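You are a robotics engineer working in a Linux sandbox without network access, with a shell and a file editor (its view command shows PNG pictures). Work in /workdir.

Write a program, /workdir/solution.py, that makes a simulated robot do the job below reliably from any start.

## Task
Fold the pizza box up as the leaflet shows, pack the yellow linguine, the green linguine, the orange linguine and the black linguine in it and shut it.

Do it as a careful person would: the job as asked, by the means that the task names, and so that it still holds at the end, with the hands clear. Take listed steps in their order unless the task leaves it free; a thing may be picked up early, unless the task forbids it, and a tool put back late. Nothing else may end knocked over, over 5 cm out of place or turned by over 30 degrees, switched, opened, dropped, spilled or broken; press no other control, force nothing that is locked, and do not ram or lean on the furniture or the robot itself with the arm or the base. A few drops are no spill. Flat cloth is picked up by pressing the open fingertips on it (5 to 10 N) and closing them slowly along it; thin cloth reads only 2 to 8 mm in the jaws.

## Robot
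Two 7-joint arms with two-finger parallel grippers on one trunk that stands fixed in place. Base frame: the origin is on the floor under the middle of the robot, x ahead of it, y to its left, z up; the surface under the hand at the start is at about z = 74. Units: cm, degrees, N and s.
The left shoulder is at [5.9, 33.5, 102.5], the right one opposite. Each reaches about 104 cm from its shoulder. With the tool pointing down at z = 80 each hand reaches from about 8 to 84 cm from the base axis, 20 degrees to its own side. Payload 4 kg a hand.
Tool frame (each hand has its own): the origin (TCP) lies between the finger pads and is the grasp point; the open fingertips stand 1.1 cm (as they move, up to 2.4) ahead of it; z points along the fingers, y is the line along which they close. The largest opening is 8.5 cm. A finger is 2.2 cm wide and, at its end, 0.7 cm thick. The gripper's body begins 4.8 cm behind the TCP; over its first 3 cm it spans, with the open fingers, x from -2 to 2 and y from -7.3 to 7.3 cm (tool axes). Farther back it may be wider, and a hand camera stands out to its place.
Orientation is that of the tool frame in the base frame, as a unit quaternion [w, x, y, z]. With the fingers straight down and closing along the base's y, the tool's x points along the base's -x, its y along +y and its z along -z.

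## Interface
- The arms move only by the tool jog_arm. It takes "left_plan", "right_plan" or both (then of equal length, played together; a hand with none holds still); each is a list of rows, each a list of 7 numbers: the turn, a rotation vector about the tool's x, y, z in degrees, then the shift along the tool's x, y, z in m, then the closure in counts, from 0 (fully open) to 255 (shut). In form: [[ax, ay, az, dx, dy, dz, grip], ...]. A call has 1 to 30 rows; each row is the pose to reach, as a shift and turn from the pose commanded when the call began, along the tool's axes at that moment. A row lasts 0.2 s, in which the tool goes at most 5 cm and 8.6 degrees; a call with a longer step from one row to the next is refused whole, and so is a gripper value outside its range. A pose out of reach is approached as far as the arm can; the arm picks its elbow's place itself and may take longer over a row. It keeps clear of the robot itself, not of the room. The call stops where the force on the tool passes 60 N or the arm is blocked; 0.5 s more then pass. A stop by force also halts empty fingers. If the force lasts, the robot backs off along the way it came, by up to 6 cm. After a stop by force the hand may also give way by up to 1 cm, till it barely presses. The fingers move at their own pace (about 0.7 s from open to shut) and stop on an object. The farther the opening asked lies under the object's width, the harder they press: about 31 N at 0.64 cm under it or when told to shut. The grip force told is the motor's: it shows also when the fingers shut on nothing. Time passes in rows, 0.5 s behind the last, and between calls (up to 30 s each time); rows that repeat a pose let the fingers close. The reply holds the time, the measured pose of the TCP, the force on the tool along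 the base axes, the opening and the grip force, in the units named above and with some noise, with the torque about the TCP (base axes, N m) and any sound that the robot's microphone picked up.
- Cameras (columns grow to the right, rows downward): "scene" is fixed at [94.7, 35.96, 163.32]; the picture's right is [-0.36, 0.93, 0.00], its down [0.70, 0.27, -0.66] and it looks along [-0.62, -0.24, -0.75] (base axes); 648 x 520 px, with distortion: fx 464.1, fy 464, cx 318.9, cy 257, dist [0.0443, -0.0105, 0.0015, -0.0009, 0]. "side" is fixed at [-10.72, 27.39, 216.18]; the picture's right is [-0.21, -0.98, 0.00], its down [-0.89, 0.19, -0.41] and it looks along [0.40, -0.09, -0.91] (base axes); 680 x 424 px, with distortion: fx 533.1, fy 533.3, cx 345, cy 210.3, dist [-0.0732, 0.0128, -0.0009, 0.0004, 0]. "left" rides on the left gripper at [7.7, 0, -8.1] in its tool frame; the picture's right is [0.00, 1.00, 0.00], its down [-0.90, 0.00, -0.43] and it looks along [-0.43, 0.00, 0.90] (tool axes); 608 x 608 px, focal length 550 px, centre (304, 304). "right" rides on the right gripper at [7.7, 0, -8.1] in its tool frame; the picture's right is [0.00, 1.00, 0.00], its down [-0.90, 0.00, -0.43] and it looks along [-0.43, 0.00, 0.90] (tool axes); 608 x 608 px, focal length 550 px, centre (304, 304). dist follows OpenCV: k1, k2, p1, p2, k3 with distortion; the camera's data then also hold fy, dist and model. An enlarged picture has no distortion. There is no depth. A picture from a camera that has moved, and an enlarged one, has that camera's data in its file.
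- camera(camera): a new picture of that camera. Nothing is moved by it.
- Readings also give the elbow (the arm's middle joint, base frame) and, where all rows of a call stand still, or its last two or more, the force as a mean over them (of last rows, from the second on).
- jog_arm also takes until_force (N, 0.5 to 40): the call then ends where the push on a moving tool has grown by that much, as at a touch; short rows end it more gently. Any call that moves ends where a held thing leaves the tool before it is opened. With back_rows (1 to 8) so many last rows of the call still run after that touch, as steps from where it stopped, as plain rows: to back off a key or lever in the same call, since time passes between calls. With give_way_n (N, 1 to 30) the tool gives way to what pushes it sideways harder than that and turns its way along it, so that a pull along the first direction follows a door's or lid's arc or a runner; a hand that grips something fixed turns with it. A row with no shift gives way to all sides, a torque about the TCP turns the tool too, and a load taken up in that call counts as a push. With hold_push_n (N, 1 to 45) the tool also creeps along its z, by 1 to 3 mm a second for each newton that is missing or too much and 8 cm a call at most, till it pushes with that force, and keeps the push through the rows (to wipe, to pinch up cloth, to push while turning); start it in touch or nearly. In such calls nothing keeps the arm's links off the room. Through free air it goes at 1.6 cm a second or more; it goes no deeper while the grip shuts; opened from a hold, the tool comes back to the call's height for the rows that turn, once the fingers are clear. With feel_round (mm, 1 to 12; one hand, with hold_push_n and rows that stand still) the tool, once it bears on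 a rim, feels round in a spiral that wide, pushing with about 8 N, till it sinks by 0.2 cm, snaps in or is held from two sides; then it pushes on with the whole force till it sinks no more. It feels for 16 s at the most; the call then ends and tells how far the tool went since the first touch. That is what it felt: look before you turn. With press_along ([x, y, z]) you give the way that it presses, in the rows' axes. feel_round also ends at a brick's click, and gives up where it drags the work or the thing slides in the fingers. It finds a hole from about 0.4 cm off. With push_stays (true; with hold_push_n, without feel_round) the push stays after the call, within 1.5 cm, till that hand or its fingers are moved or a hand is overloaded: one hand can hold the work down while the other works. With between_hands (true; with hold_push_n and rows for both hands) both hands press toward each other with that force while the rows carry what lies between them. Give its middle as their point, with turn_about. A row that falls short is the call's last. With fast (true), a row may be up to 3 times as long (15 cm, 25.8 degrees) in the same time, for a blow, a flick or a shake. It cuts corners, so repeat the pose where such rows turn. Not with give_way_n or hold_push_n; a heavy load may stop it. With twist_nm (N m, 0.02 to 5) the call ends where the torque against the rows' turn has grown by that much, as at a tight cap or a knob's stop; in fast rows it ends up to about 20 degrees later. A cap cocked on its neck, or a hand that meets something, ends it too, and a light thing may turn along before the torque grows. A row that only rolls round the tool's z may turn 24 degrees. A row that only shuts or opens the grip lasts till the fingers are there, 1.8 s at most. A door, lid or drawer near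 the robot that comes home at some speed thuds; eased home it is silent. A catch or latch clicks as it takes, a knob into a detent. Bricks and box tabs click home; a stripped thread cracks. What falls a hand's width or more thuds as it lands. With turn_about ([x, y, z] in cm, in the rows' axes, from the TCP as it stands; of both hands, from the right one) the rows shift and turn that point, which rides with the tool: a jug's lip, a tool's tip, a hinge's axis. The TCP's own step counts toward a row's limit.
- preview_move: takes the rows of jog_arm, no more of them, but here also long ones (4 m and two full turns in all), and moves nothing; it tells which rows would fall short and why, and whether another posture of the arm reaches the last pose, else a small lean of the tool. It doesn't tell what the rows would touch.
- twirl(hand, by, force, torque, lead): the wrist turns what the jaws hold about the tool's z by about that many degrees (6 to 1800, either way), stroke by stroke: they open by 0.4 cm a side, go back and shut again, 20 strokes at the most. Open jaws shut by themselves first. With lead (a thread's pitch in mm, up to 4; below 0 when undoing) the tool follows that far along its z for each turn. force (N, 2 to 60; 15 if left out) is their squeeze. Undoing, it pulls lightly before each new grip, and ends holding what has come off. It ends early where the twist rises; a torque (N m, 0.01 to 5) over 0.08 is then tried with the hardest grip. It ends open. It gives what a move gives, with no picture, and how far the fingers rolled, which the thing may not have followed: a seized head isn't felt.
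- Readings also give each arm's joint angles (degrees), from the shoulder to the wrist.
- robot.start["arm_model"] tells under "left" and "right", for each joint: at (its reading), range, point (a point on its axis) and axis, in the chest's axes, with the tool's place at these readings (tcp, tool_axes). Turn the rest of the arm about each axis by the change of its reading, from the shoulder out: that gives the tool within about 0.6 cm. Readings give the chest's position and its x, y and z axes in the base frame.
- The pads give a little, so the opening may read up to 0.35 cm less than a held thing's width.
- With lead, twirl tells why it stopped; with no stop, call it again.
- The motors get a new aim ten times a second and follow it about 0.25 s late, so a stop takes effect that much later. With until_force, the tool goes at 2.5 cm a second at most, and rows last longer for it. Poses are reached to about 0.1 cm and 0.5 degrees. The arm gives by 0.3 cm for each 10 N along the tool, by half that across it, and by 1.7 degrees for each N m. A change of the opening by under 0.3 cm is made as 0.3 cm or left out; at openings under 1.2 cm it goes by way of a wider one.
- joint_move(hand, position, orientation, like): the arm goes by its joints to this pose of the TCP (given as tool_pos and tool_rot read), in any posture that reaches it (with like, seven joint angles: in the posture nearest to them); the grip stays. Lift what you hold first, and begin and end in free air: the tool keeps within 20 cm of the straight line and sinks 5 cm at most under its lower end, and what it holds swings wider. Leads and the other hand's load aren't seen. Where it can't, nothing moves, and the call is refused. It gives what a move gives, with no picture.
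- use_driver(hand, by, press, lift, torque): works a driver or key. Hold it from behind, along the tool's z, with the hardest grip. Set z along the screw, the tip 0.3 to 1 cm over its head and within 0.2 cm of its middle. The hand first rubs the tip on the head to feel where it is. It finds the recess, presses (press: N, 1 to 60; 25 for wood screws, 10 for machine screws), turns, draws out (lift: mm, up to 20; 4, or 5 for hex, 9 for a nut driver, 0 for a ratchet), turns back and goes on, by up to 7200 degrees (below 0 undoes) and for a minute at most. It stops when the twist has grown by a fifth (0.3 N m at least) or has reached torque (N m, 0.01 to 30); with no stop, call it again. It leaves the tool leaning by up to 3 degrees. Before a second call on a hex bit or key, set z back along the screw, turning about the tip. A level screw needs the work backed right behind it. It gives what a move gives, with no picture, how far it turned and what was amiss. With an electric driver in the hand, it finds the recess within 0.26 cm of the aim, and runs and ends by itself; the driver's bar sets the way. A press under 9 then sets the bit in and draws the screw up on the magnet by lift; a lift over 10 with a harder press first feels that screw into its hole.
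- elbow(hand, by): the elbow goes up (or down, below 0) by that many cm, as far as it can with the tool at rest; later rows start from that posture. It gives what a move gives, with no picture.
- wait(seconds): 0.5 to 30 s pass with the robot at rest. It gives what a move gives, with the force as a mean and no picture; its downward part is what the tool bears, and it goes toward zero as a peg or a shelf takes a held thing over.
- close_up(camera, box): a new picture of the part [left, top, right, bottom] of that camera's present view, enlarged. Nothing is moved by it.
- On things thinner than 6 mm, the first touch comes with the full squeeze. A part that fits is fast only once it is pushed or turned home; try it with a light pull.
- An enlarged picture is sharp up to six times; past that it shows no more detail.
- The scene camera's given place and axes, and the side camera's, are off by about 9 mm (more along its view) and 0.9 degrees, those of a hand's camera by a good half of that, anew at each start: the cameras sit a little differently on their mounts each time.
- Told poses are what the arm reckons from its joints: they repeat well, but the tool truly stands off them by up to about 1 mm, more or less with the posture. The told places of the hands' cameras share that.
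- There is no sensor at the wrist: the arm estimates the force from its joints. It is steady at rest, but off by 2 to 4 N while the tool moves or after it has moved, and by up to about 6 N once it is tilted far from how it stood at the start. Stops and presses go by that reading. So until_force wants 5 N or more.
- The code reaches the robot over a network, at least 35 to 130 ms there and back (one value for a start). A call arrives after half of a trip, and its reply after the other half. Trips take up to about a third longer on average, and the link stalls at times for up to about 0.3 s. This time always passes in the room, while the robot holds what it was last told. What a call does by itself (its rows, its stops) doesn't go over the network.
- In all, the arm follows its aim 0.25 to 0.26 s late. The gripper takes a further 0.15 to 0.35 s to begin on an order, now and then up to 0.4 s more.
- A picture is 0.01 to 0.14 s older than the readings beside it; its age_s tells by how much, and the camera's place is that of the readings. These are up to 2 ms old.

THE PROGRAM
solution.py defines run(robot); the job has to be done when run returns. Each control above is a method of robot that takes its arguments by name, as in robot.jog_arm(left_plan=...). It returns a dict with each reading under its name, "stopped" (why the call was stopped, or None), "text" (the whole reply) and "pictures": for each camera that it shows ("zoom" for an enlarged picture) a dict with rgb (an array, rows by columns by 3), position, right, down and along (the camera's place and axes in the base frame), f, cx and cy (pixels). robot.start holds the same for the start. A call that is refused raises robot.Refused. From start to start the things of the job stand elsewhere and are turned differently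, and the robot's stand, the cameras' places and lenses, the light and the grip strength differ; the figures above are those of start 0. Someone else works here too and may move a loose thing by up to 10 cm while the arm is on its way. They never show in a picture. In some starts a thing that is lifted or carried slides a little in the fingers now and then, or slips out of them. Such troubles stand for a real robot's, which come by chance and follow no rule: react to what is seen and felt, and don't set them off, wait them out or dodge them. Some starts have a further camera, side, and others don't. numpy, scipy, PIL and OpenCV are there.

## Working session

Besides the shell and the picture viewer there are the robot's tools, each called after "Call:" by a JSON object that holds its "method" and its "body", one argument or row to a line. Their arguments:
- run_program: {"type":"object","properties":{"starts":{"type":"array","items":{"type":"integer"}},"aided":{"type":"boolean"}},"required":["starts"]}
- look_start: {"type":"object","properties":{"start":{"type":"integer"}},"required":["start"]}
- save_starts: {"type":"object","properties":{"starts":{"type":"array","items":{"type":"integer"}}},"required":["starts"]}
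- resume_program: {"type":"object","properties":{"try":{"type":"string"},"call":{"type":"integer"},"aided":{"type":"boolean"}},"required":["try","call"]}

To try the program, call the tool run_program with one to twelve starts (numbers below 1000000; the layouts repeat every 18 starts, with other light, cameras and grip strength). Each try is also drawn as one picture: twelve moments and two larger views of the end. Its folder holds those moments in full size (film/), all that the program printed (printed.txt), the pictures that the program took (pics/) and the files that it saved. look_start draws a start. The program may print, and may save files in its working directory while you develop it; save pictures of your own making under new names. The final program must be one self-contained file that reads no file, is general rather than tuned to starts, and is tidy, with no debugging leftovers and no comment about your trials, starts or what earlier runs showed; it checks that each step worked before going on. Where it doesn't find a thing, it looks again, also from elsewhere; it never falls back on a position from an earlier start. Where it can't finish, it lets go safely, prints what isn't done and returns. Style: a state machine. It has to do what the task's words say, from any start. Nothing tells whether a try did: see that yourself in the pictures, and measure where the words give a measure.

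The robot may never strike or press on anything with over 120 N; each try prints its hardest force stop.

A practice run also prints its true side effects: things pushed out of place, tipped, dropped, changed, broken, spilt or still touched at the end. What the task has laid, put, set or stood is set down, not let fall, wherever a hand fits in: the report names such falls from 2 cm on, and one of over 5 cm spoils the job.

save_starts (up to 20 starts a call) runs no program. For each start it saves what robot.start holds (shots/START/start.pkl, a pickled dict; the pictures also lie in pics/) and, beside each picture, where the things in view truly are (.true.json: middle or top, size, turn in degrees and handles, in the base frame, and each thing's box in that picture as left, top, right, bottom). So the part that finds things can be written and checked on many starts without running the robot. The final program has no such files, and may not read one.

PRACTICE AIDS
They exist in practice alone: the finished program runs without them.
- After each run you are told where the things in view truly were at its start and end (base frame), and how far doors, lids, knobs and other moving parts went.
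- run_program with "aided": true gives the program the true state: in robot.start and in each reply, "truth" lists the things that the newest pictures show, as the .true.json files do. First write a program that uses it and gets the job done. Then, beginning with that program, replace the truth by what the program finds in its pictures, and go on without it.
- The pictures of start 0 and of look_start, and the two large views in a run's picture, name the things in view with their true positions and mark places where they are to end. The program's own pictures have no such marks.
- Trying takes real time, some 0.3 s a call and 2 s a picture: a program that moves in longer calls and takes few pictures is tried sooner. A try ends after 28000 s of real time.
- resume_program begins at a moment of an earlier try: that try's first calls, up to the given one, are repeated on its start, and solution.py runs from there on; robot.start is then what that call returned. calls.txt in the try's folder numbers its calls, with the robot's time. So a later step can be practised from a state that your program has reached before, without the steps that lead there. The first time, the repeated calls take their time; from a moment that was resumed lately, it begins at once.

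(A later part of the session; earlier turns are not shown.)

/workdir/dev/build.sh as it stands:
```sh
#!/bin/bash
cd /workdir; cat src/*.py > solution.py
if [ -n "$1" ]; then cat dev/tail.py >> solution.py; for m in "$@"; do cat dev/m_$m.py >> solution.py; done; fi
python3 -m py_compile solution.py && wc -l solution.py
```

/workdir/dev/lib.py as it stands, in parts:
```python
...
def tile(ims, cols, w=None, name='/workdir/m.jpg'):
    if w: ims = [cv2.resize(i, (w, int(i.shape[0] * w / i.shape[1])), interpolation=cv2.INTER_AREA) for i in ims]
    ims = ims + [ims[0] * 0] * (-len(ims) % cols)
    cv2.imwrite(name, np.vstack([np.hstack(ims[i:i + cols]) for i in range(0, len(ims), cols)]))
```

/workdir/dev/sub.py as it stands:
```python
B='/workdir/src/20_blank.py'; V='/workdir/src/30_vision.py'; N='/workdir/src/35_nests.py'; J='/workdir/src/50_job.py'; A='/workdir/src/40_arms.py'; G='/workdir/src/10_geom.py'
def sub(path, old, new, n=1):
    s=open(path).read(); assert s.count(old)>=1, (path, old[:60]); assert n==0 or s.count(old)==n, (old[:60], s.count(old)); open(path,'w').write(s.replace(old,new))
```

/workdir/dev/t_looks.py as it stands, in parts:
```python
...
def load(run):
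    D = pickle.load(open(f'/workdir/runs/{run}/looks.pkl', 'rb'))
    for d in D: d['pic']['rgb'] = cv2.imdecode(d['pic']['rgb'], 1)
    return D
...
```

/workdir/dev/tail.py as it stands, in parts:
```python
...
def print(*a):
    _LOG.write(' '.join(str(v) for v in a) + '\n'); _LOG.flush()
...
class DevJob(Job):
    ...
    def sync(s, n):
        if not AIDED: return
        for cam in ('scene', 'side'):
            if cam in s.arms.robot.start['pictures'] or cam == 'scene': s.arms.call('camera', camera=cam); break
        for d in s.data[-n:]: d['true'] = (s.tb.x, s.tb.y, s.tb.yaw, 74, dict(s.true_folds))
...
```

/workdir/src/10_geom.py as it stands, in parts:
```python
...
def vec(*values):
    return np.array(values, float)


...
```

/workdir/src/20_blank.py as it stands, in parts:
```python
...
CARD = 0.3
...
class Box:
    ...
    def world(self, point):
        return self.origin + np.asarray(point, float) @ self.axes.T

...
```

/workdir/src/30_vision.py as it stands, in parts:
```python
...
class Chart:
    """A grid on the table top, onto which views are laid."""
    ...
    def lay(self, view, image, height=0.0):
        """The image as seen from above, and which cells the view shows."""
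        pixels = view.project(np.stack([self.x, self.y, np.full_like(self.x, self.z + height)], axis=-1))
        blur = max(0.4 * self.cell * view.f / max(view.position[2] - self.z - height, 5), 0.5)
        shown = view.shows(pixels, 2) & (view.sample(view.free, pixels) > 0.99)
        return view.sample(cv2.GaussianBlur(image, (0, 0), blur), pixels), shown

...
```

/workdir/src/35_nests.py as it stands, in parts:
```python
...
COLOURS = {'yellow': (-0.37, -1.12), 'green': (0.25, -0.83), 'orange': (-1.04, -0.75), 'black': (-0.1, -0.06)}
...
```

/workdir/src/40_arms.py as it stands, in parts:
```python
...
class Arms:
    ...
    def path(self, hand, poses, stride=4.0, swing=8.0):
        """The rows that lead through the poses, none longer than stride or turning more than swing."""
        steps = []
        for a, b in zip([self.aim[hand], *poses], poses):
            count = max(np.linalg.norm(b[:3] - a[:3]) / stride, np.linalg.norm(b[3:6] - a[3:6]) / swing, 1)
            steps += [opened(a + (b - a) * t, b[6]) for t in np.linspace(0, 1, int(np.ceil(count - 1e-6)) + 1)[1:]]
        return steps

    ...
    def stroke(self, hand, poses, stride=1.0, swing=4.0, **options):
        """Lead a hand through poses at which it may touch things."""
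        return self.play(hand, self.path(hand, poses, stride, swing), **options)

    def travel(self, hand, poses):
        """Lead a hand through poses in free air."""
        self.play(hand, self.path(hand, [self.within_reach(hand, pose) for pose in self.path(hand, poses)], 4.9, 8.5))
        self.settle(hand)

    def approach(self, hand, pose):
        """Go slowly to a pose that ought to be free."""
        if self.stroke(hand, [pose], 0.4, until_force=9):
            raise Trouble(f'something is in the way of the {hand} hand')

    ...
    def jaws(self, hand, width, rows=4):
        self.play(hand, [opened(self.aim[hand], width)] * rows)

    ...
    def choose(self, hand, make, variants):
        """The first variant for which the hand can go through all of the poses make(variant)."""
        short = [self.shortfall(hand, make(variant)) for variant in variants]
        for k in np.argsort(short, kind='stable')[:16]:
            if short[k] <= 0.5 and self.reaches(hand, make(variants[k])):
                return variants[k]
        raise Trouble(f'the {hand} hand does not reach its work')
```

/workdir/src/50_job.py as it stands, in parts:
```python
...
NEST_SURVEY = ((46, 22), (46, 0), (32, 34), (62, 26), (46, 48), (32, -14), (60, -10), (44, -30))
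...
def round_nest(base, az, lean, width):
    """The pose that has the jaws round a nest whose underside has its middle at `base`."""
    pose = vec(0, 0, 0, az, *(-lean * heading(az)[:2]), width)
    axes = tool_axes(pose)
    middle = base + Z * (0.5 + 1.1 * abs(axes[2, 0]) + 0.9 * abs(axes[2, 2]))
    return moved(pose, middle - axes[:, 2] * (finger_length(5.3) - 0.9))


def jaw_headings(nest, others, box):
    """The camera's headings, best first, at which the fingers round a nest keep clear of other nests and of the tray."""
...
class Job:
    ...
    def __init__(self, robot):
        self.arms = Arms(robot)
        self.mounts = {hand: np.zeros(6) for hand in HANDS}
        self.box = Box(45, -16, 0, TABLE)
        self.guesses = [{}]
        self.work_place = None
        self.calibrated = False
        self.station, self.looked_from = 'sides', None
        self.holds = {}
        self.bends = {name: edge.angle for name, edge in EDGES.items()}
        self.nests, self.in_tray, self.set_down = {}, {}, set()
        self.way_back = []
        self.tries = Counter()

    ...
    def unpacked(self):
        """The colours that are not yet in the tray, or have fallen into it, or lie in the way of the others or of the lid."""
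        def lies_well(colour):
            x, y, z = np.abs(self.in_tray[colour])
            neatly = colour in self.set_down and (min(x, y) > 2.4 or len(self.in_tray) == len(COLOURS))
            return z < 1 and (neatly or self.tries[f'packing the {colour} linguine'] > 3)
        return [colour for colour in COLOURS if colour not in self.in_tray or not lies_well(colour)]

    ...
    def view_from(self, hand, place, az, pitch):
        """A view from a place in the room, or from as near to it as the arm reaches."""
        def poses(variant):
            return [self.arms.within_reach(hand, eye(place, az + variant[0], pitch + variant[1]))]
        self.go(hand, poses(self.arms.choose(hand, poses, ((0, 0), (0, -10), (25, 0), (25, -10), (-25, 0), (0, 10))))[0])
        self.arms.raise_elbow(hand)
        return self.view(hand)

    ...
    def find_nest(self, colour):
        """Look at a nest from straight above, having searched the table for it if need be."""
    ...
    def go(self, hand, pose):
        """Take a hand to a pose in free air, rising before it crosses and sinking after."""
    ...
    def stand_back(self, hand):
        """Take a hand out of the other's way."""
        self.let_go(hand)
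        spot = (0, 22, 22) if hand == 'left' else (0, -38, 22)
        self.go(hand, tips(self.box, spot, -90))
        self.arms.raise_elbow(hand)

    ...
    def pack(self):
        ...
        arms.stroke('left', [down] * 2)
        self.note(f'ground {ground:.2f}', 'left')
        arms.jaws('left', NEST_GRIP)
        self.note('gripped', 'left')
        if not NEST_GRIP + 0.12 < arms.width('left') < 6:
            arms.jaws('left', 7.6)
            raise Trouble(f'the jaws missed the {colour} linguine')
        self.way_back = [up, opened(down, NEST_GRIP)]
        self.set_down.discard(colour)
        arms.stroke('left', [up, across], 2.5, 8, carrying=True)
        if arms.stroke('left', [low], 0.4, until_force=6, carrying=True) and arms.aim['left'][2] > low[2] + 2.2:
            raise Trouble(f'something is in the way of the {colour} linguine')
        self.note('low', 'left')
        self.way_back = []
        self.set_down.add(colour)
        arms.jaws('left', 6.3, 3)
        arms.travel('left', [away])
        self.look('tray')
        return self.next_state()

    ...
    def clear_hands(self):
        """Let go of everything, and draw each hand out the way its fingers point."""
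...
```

View /workdir/m.jpg

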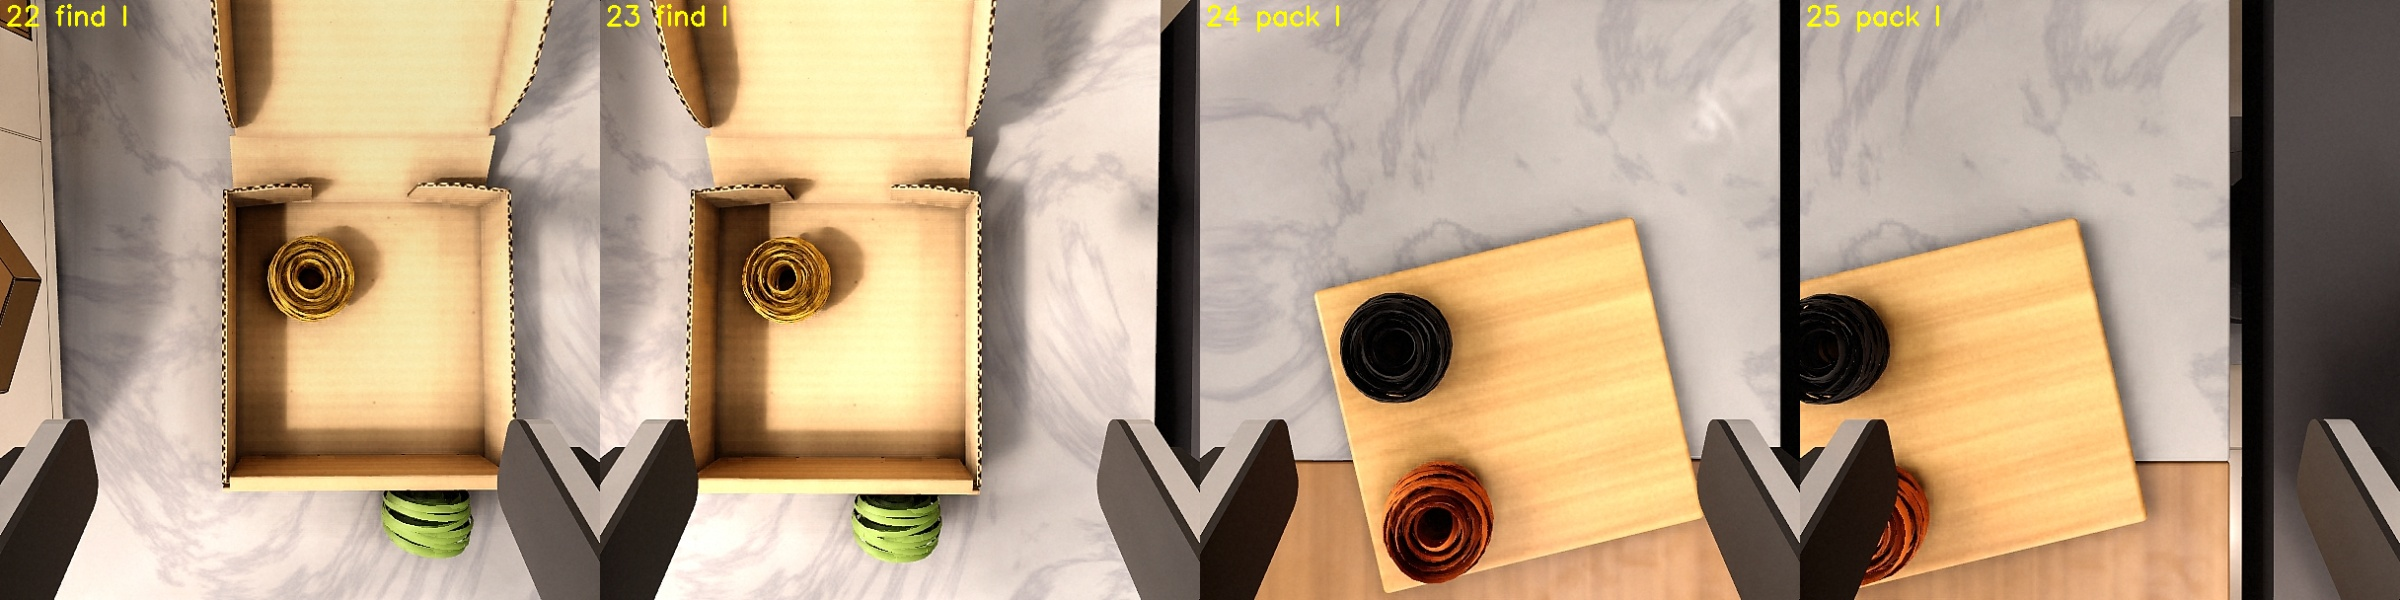

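```bash
cd /workdir
PYTHONPATH=dev python3 - <<'E'
from sub import *
sub(J, """        self.set_down.add(colour)
""", "")
sub(J, """        self.set_down.discard(colour)
""", "")
sub(J, "self.nests, self.in_tray, self.set_down = {}, {}, set()", "self.nests, self.in_tray = {}, {}")
sub(J, '''        """The colours that are not yet in the tray, or have fallen into it, or lie in the way of the others or of the lid."""
        def lies_well(colour):
            x, y, z = np.abs(self.in_tray[colour])
            neatly = colour in self.set_down and (min(x, y) > 2.4 or len(self.in_tray) == len(COLOURS))
            return z < 1 and (neatly or self.tries[f'packing the {colour} linguine'] > 3)
''', '''        """The colours that are not yet in the tray, or lie there in the way of the others or of the lid."""
        def lies_well(colour):
            x, y, z = np.abs(self.in_tray[colour])
            return z < 1 and (min(x, y) > 2.4 or len(self.in_tray) == len(COLOURS) or self.tries[f'packing the {colour} linguine'] > 3)
''')
E
cat > dev/m_edge.py <<'E'
FIRST, LAST = 'find', 'done'
RealJob = TheJob
class TheJob(RealJob):
    def next_state(s):
        return 'calibrate' if not s.calibrated else 'stand'
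    def stand(s):
        arms = s.arms; s.stand_back('right')
        rng = np.random.default_rng(int(abs(s.box.x * 100)))
        spots = [(-4, 3), (4, -4), (3, 22), None]; rng.shuffle(order := list(range(4))); stood = {}
        for colour, k in zip(COLOURS, order):
            try:
                nest = s.find_nest(colour)
                others = [b for n, b in s.nests.items() if n != colour]
                goal = nest if spots[k] is None else s.box.world((*spots[k], CARD * (k < 2)))
                def poses(v):
                    pick, put = v
                    at = lambda p, z, az, lean, w: round_nest(vec(*p[:2], z), az, lean, w)
                    return [at(nest, nest[2] + 6, pick, 45, 7.6), at(nest, nest[2], pick, 45, 7.6), at(nest, 84, pick, 45, 4.8), at(goal, 84, put, -36, 4.8), at(goal, goal[2] + 0.3, put, -36, 4.8), at(goal, 86, put, -36, 7.6)]
                puts = list(rng.permutation([-170, -150, -130, -110, -90]))
                over, down, up, across, low, away = poses(arms.choose('left', poses, [(a, b) for a in jaw_headings(nest, others, s.box)[::3] for b in puts]))
                s.go('left', over); arms.approach('left', down); arms.jaws('left', 4.8)
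                arms.stroke('left', [up, across], 2.5, 8, carrying=True)
                arms.stroke('left', [low], 0.4, until_force=6, carrying=True)
                arms.jaws('left', 7.6); arms.travel('left', [away]); stood[colour] = goal; s.nests.pop(colour)
                print('stood', colour, np.round(goal, 1), 'az', round(low[3]))
            except Trouble as e:
                print('TROUBLE', colour, e); s.clear_hands()
        s.state = 'edge'
        for spot in NEST_SURVEY[:2] + NEST_SURVEY[5:]: s.view_from('left', vec(*spot, 122), -90, 0)
        for colour, g in stood.items():
            for dx in (4, -4): s.view_from('left', vec(g[0] + dx, g[1], 103), -90, 0)
        s.sync(1); print([np.round(c, 1).tolist() for c in s.true_nests])
        return 'done'
E
dev/build.sh real edge
```

```text
1713 solution.py
```

Call:
{"method": "run_program", "body": {
  "starts": [36,38,43,46],
  "aided": true
}}

```text
start 36: the program ran to its end; ended at 230 s after 153 calls; force stops 0; side effects: none; picture: runs/061_start36/film.png
truly, at the start (base frame, cm): pizza box middle [38.1, -6.5, 74.1], turned -167.0 degrees; linguine middle [44.1, 33.6, 76.5], turned 148.0 degrees; pizza box inside top [38.1, -6.7, 74.3], turned -167.0 degrees; linguine middle [36.8, 38.1, 76.5], turned -142.0 degrees; linguine middle [39.2, 25.7, 76.5], turned -72.0 degrees; linguine middle [31.9, 30.3, 76.5], turned -2.0 degrees; pizza box front wall middle [35.6, 4.0, 74.1], turned to -0.0 degrees (shut 90.0, open 0.0); pizza box wall top middle [35.0, 6.4, 74.1], turned to -0.0 degrees (shut 90.0, open 0.0); pizza box inner wall middle [34.5, 8.8, 74.1], turned to 0.0 degrees (shut 90.0, open 0.0); pizza box left front ear middle [45.6, 6.5, 74.1], turned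 to -0.0 degrees (shut 90.0, open 0.0); press piston middle [50.5, 47.5, 75.4], turned 90.0 degrees; pizza box left side middle [48.1, -4.2, 74.1], turned to 0.0 degrees (shut 90.0, open 0.0); pizza box right front ear middle [25.5, 1.9, 74.1], turned to -0.0 degrees (shut 90.0, open 0.0); press bridge middle [50.0, 59.5, 74.7], turned -90.0 degrees; thumb nut middle [58.5, 46.0, 77.3], turned 90.0 degrees; pizza box right side middle [28.0, -8.9, 74.1], turned to 0.0 degrees (shut 90.0, open 0.0)
truly, at the end (base frame, cm): pizza box middle [38.1, -6.5, 74.1], turned -167.0 degrees; linguine middle [36.1, 15.8, 76.6], turned 134.0 degrees; pizza box inside top [38.1, -6.7, 74.3], turned -167.0 degrees; linguine middle [36.4, 38.3, 77.6], turned 177.0 degrees; linguine middle [33.3, -4.1, 76.9], turned -55.0 degrees; linguine middle [43.2, -9.3, 76.8], turned -22.0 degrees; pizza box left side middle [48.1, -4.2, 74.2], turned to 0.0 degrees (shut 90.0, open 0.0); pizza box front wall middle [35.6, 4.0, 74.2], turned to 0.0 degrees (shut 90.0, open 0.0); pizza box back wall middle [40.5, -17.1, 74.2], turned to 0.0 degrees (shut 90.0, open 0.0); pizza box right side middle [28.0, -8.9, 74.2], turned to 0.0 degrees (shut 90.0, open 0.0); pizza box wall top middle [35.0, 6.4, 74.2], turned to -0.0 degrees (shut 90.0, open 0.0); pizza box left back ear middle [50.5, -14.7, 74.2], turned to 0.0 degrees (shut 90.0, open 0.0); pizza box left front ear middle [45.6, 6.5, 74.2], turned to -0.0 degrees (shut 90.0, open 0.0); pizza box inner wall middle [34.5, 8.8, 74.2], turned to -0.0 degrees (shut 90.0, open 0.0); pizza box right back ear middle [30.5, -19.4, 74.2], turned to 0.0 degrees (shut 90.0, open 0.0); pizza box right front ear middle [25.5, 1.9, 74.2], turned to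 0.0 degrees (shut 90.0, open 0.0)
truly, parts that move: pizza box front wall turns from 90 (shut) to 0 (open) degrees: -0 at the start, -0 to -0 on the way, 0 at the end; pizza box wall top turns from 90 (shut) to 0 (open) degrees: -0 at the start, -0 to -0 on the way, -0 at the end; pizza box inner wall turns from 90 (shut) to 0 (open) degrees: 0 at the start, 0 to 0 on the way, -0 at the end; pizza box left front ear turns from 90 (shut) to 0 (open) degrees: -0 at the start, -0 to -0 on the way, -0 at the end; pizza box left side turns from 90 (shut) to 0 (open) degrees: 0 at the start, 0 to 0 on the way, 0 at the end; pizza box right front ear turns from 90 (shut) to 0 (open) degrees: -0 at the start, -0 to -0 on the way, 0 at the end; pizza box right side turns from 90 (shut) to 0 (open) degrees: 0 at the start, 0 to 0 on the way, 0 at the end; pizza box back wall turns from 90 (shut) to 0 (open) degrees: -0 at the start, -0 to -0 on the way, 0 at the end

start 38: the program ran to its end; ended at 185 s after 141 calls; force stops 0; side effects: none; picture: runs/061_start38/film.png
truly, at the start (base frame, cm): pizza box middle [47.7, -26.6, 74.1], turned 152.0 degrees; linguine middle [45.0, 14.1, 76.5], turned -132.0 degrees; pizza box inside top [47.6, -26.8, 74.3], turned 152.0 degrees; linguine middle [39.3, 7.7, 76.5], turned -62.0 degrees; linguine middle [51.9, 8.0, 76.5], turned 8.0 degrees; linguine middle [46.2, 1.6, 76.5], turned 78.0 degrees; pasta nest board middle [45.6, 7.8, 74.5], turned 48.0 degrees; pizza box back wall middle [42.6, -36.2, 74.1], turned to -0.0 degrees (shut 90.0, open 0.0); pizza box right side middle [38.5, -21.8, 74.1], turned to 0.0 degrees (shut 90.0, open 0.0); pizza box left side middle [56.8, -31.4, 74.1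], turned to 0.0 degrees (shut 90.0, open 0.0); pizza box front wall middle [52.7, -17.0, 74.1], turned to -0.0 degrees (shut 90.0, open 0.0); pizza box right back ear middle [33.5, -31.3, 74.1], turned to 0.0 degrees (shut 90.0, open 0.0); pizza box wall top middle [53.9, -14.8, 74.1], turned to -0.0 degrees (shut 90.0, open 0.0); pizza box left back ear middle [51.8, -40.9, 74.1], turned to 0.0 degrees (shut 90.0, open 0.0); pizza box right front ear middle [43.7, -12.0, 74.1], turned to -0.0 degrees (shut 90.0, open 0.0); pizza box left front ear middle [61.9, -21.6, 74.1], turned to -0.0 degrees (shut 90.0, open 0.0)
truly, at the end (base frame, cm): pizza box middle [47.7, -26.6, 74.1], turned 152.0 degrees; linguine middle [60.5, -8.1, 76.5], turned 126.0 degrees; pizza box inside top [47.6, -26.8, 74.3], turned 152.0 degrees; linguine middle [46.3, -22.2, 76.9], turned -149.0 degrees; linguine middle [51.9, 8.0, 76.5], turned 8.0 degrees; linguine middle [46.7, 1.9, 77.7], turned -19.0 degrees; pasta nest board middle [45.6, 7.8, 74.5], turned 48.0 degrees; pizza box right front ear middle [43.7, -12.0, 74.2], turned to 0.0 degrees (shut 90.0, open 0.0); pizza box lid flap middle [33.2, -54.0, 74.1], turned to 0.0 degrees (shut 90.0, open 0.0); pizza box inner wall middle [55.0, -12.6, 74.2], turned to -0.0 degrees (shut 90.0, open 0.0); pizza box wall top middle [53.9, -14.8, 74.2], turned to -0.0 degrees (shut 90.0, open 0.0); pizza box lid middle [37.8, -45.3, 74.2], turned to -0.0 degrees (shut 90.0, open 0.0); pizza box front wall middle [52.7, -17.0, 74.2], turned to 0.0 degrees (shut 90.0, open 0.0); pizza box right lid wing middle [29.4, -41.2, 74.1], turned to 0.0 degrees (shut 90.0, open 0.0); pizza box left lid wing middle [46.0, -49.9, 74.2], turned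 to -0.0 degrees (shut 90.0, open 0.0); pizza box right side middle [38.5, -21.8, 74.2], turned to 0.0 degrees (shut 90.0, open 0.0)
truly, parts that move: pizza box back wall turns from 90 (shut) to 0 (open) degrees: -0 at the start, -0 to -0 on the way, 0 at the end; pizza box right side turns from 90 (shut) to 0 (open) degrees: 0 at the start, 0 to 0 on the way, 0 at the end; pizza box left side turns from 90 (shut) to 0 (open) degrees: 0 at the start, 0 to 0 on the way, 0 at the end; pizza box front wall turns from 90 (shut) to 0 (open) degrees: -0 at the start, -0 to -0 on the way, 0 at the end; pizza box right back ear turns from 90 (shut) to 0 (open) degrees: 0 at the start, 0 to 0 on the way, 0 at the end; pizza box wall top turns from 90 (shut) to 0 (open) degrees: -0 at the start, -0 to -0 on the way, -0 at the end; pizza box left back ear turns from 90 (shut) to 0 (open) degrees: 0 at the start, 0 to 0 on the way, 0 at the end; pizza box right front ear turns from 90 (shut) to 0 (open) degrees: -0 at the start, -0 to -0 on the way, 0 at the end

start 43: the program ran to its end; ended at 207 s after 154 calls; force stops 0; side effects: none; picture: runs/061_start43/film.png
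truly, at the start (base frame, cm): pizza box middle [44.9, -14.1, 74.1], turned 167.0 degrees; linguine middle [39.7, 14.6, 76.5], turned 51.0 degrees; pizza box inside top [44.8, -14.3, 74.3], turned 167.0 degrees; linguine middle [45.1, 21.3, 76.5], turned 121.0 degrees; linguine middle [32.5, 20.4, 76.5], turned -169.0 degrees; linguine middle [37.9, 27.1, 76.5], turned -99.0 degrees; pizza box left side middle [54.9, -16.5, 74.1], turned to 0.0 degrees (shut 90.0, open 0.0); pizza box left back ear middle [52.4, -26.9, 74.1], turned to 0.0 degrees (shut 90.0, open 0.0); pizza box back wall middle [42.4, -24.7, 74.1], turned to -0.0 degrees (shut 90.0, open 0.0); pizza box left front ear middle [57.4, -5.7, 74.1], turned to -0.0 degrees (shut 90.0, open 0.0); pizza box leaflet middle [73.3, -29.0, 87.3], turned -102.0 degrees; pizza box front wall middle [47.3, -3.6, 74.1], turned to -0.0 degrees (shut 90.0, open 0.0); pizza box right side middle [34.8, -11.8, 74.1], turned to 0.0 degrees (shut 90.0, open 0.0); pizza box left lid wing middle [49.1, -37.1, 74.1], turned to 0.0 degrees (shut 90.0, open 0.0); pizza box wall top middle [47.9, -1.1, 74.1], turned to -0.0 degrees (shut 90.0, open 0.0); pizza box right back ear middle [32.4, -22.3, 74.1], turned to 0.0 degrees (shut 90.0, open 0.0)
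truly, at the end (base frame, cm): pizza box middle [44.9, -14.1, 74.1], turned 167.0 degrees; linguine middle [39.3, 14.2, 77.5], turned -16.0 degrees; pizza box inside top [44.8, -14.3, 74.3], turned 167.0 degrees; linguine middle [48.8, -18.1, 76.9], turned 41.0 degrees; linguine middle [41.9, -9.6, 76.9], turned 142.0 degrees; linguine middle [53.3, 6.8, 76.6], turned 148.0 degrees; pizza box inner wall middle [48.5, 1.2, 74.2], turned to -0.0 degrees (shut 90.0, open 0.0); pizza box wall top middle [47.9, -1.1, 74.2], turned to -0.0 degrees (shut 90.0, open 0.0); pizza box front wall middle [47.3, -3.6, 74.2], turned to 0.0 degrees (shut 90.0, open 0.0); pasta nest board middle [38.8, 20.8, 74.5], turned -129.0 degrees; pizza box right front ear middle [37.4, -1.0, 74.2], turned to 0.0 degrees (shut 90.0, open 0.0); pizza box lid flap middle [37.8, -44.3, 74.1], turned to 0.0 degrees (shut 90.0, open 0.0); pizza box left front ear middle [57.4, -5.7, 74.2], turned to -0.0 degrees (shut 90.0, open 0.0); thumb nut middle [63.5, 30.0, 77.3], turned 90.0 degrees; napkin middle [73.1, 9.7, 75.7], its own corners [[77.5, 12.3, 74.1], [82.5, 6.0, 74.1], [70.9, 3.2, 74.1], [66.5, 18.5, 74.1]], 27% lying open; pizza box lid middle [40.1, -34.7, 74.2], turned to -0.0 degrees (shut 90.0, open 0.0)
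truly, parts that move: pizza box left side turns from 90 (shut) to 0 (open) degrees: 0 at the start, 0 to 0 on the way, 0 at the end; pizza box left back ear turns from 90 (shut) to 0 (open) degrees: 0 at the start, 0 to 0 on the way, 0 at the end; pizza box back wall turns from 90 (shut) to 0 (open) degrees: -0 at the start, -0 to -0 on the way, 0 at the end; pizza box left front ear turns from 90 (shut) to 0 (open) degrees: -0 at the start, -0 to -0 on the way, -0 at the end; pizza box front wall turns from 90 (shut) to 0 (open) degrees: -0 at the start, -0 to -0 on the way, 0 at the end; pizza box right side turns from 90 (shut) to 0 (open) degrees: 0 at the start, 0 to 0 on the way, 0 at the end; pizza box left lid wing turns from 90 (shut) to 0 (open) degrees: 0 at the start, 0 to 0 on the way, 0 at the end; pizza box wall top turns from 90 (shut) to 0 (open) degrees: -0 at the start, -0 to -0 on the way, -0 at the end

start 46: the program ran to its end; ended at 207 s after 153 calls; force stops 0; side effects: none; picture: runs/061_start46/film.png
truly, at the start (base frame, cm): pizza box middle [43.6, -15.9, 74.1], turned -158.0 degrees; linguine middle [43.2, 13.7, 76.5], turned 28.0 degrees; pizza box inside top [43.6, -16.1, 74.3], turned -158.0 degrees; linguine middle [50.8, 17.8, 76.5], turned 98.0 degrees; linguine middle [38.8, 21.8, 76.5], turned 168.0 degrees; linguine middle [46.4, 25.9, 76.5], turned -122.0 degrees; pizza box back wall middle [47.6, -25.9, 74.1], turned to -0.0 degrees (shut 90.0, open 0.0); pizza box left back ear middle [57.1, -22.0, 74.1], turned to 0.0 degrees (shut 90.0, open 0.0); pizza box left side middle [53.1, -12.0, 74.1], turned to 0.0 degrees (shut 90.0, open 0.0); pizza box leaflet middle [75.6, -22.8, 87.3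], turned -78.0 degrees; pizza box lid middle [51.5, -35.5, 74.1], turned to 0.0 degrees (shut 90.0, open 0.0); pizza box left lid wing middle [60.3, -32.2, 74.1], turned to 0.0 degrees (shut 90.0, open 0.0); pizza box right back ear middle [38.1, -29.8, 74.1], turned to 0.0 degrees (shut 90.0, open 0.0); pizza box right side middle [34.0, -19.8, 74.1], turned to 0.0 degrees (shut 90.0, open 0.0); pizza box front wall middle [39.5, -5.9, 74.1], turned to -0.0 degrees (shut 90.0, open 0.0); pizza box left front ear middle [49.0, -1.8, 74.1], turned to -0.0 degrees (shut 90.0, open 0.0)
truly, at the end (base frame, cm): pizza box middle [43.6, -15.9, 74.1], turned -158.0 degrees; linguine middle [37.7, 5.7, 76.5], turned -97.0 degrees; pizza box inside top [43.6, -16.1, 74.3], turned -158.0 degrees; linguine middle [49.0, -17.9, 76.8], turned -55.0 degrees; linguine middle [39.2, -13.9, 76.9], turned 101.0 degrees; linguine middle [46.1, 26.4, 77.6], turned -177.0 degrees; pasta nest board middle [44.8, 19.8, 74.5], turned -152.0 degrees; pizza box lid flap middle [55.2, -44.6, 74.1], turned to 0.0 degrees (shut 90.0, open 0.0); press piston middle [60.5, 37.5, 75.4], turned 90.0 degrees; pizza box lid middle [51.5, -35.5, 74.2], turned to -0.0 degrees (shut 90.0, open 0.0); thumb nut middle [68.5, 30.0, 77.3], turned 90.0 degrees; thumb nut middle [68.5, 36.0, 77.3], turned 90.0 degrees; pizza box left lid wing middle [60.3, -32.3, 74.2], turned to 0.0 degrees (shut 90.0, open 0.0); pizza box right lid wing middle [43.0, -39.3, 74.2], turned to -0.0 degrees (shut 90.0, open 0.0); press bridge middle [60.0, 49.5, 74.7], turned -90.0 degrees; pizza box inner wall middle [37.6, -1.3, 74.2], turned to -0.0 degrees (shut 90.0, open 0.0)
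truly, parts that move: pizza box back wall turns from 90 (shut) to 0 (open) degrees: -0 at the start, -0 to -0 on the way, 0 at the end; pizza box left back ear turns from 90 (shut) to 0 (open) degrees: 0 at the start, 0 to 0 on the way, 0 at the end; pizza box left side turns from 90 (shut) to 0 (open) degrees: 0 at the start, 0 to 0 on the way, 0 at the end; pizza box lid turns from 90 (shut) to 0 (open) degrees: 0 at the start, 0 to 0 on the way, -0 at the end; pizza box left lid wing turns from 90 (shut) to 0 (open) degrees: 0 at the start, 0 to 0 on the way, 0 at the end; pizza box right back ear turns from 90 (shut) to 0 (open) degrees: 0 at the start, 0 to 0 on the way, 0 at the end; pizza box right side turns from 90 (shut) to 0 (open) degrees: 0 at the start, 0 to 0 on the way, 0 at the end; pizza box front wall turns from 90 (shut) to 0 (open) degrees: -0 at the start, -0 to -0 on the way, 0 at the end
```

```bash
cd /workdir && grep -hE 'stood|TROUBLE|^\[\[|Error' runs/061_*/log.txt | cut -c1-150; cat > dev/t_edge_crops.py <<'E'
import sys; sys.path.insert(0, '/workdir/dev'); from t_looks import *
ims = []
for r in ('061_start36', '061_start38', '061_start43', '061_start46'):
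    D = load(r); T = np.array(D[-1]['nests']); E = [d for d in D if d['tag'] == 'edge']
    for t in T:
        for lo, hi in ((90, 110), (110, 130)):
            c = [mk(d) for d in E if lo < d['pic']['position'][2] < hi]
            v = min(c, key=lambda v: np.linalg.norm(v.position[:2] - t[:2]))
            ch = Chart((t[0] - 6, t[0] + 6), (t[1] - 6, t[1] + 6), t[2], 0.06)
            ims.append(ch.lay(v, v.rgb)[0][:200, :200, ::-1].astype(np.uint8))
tile(ims, 8)
E
OMP_NUM_THREADS=1 python3 dev/t_edge_crops.py
```

```text
stood yellow [36.2 15.5 74. ] az -130
stood green [36.8 38.  75. ] az -90
stood orange [33.7 -4.6 74.3] az -110
stood black [43.1 -9.6 74.3] az -110
[[36.1, 15.8, 76.6], [36.4, 38.3, 77.6], [33.3, -4.1, 76.9], [43.2, -9.3, 76.8]]
stood yellow [60.5 -8.7 74. ] az -150
stood green [ 45.4 -22.2  74.3] az -150
TROUBLE orange the left hand does not reach its work
stood black [46.2  1.7 75. ] az -130
[[60.5, -8.1, 76.5], [46.3, -22.2, 76.9], [51.9, 8.0, 76.5], [46.7, 1.9, 77.7]]
stood yellow [39.9 14.6 75. ] az -90
stood green [ 47.9 -18.9  74.3] az -150
stood orange [ 41.8 -10.2  74.3] az -130
stood black [53.1  6.6 74. ] az -130
[[39.3, 14.2, 77.5], [48.8, -18.1, 76.9], [41.9, -9.6, 76.9], [53.3, 6.8, 76.6]]
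stood yellow [38.2  5.5 74. ] az -170
stood green [ 48.9 -18.2  74.3] az -150
stood orange [ 38.8 -14.7  74.3] az -170
stood black [46.4 25.8 75. ] az -90
[[37.7, 5.7, 76.5], [49.0, -17.9, 76.8], [39.2, -13.9, 76.9], [46.1, 26.4, 77.6]]
```

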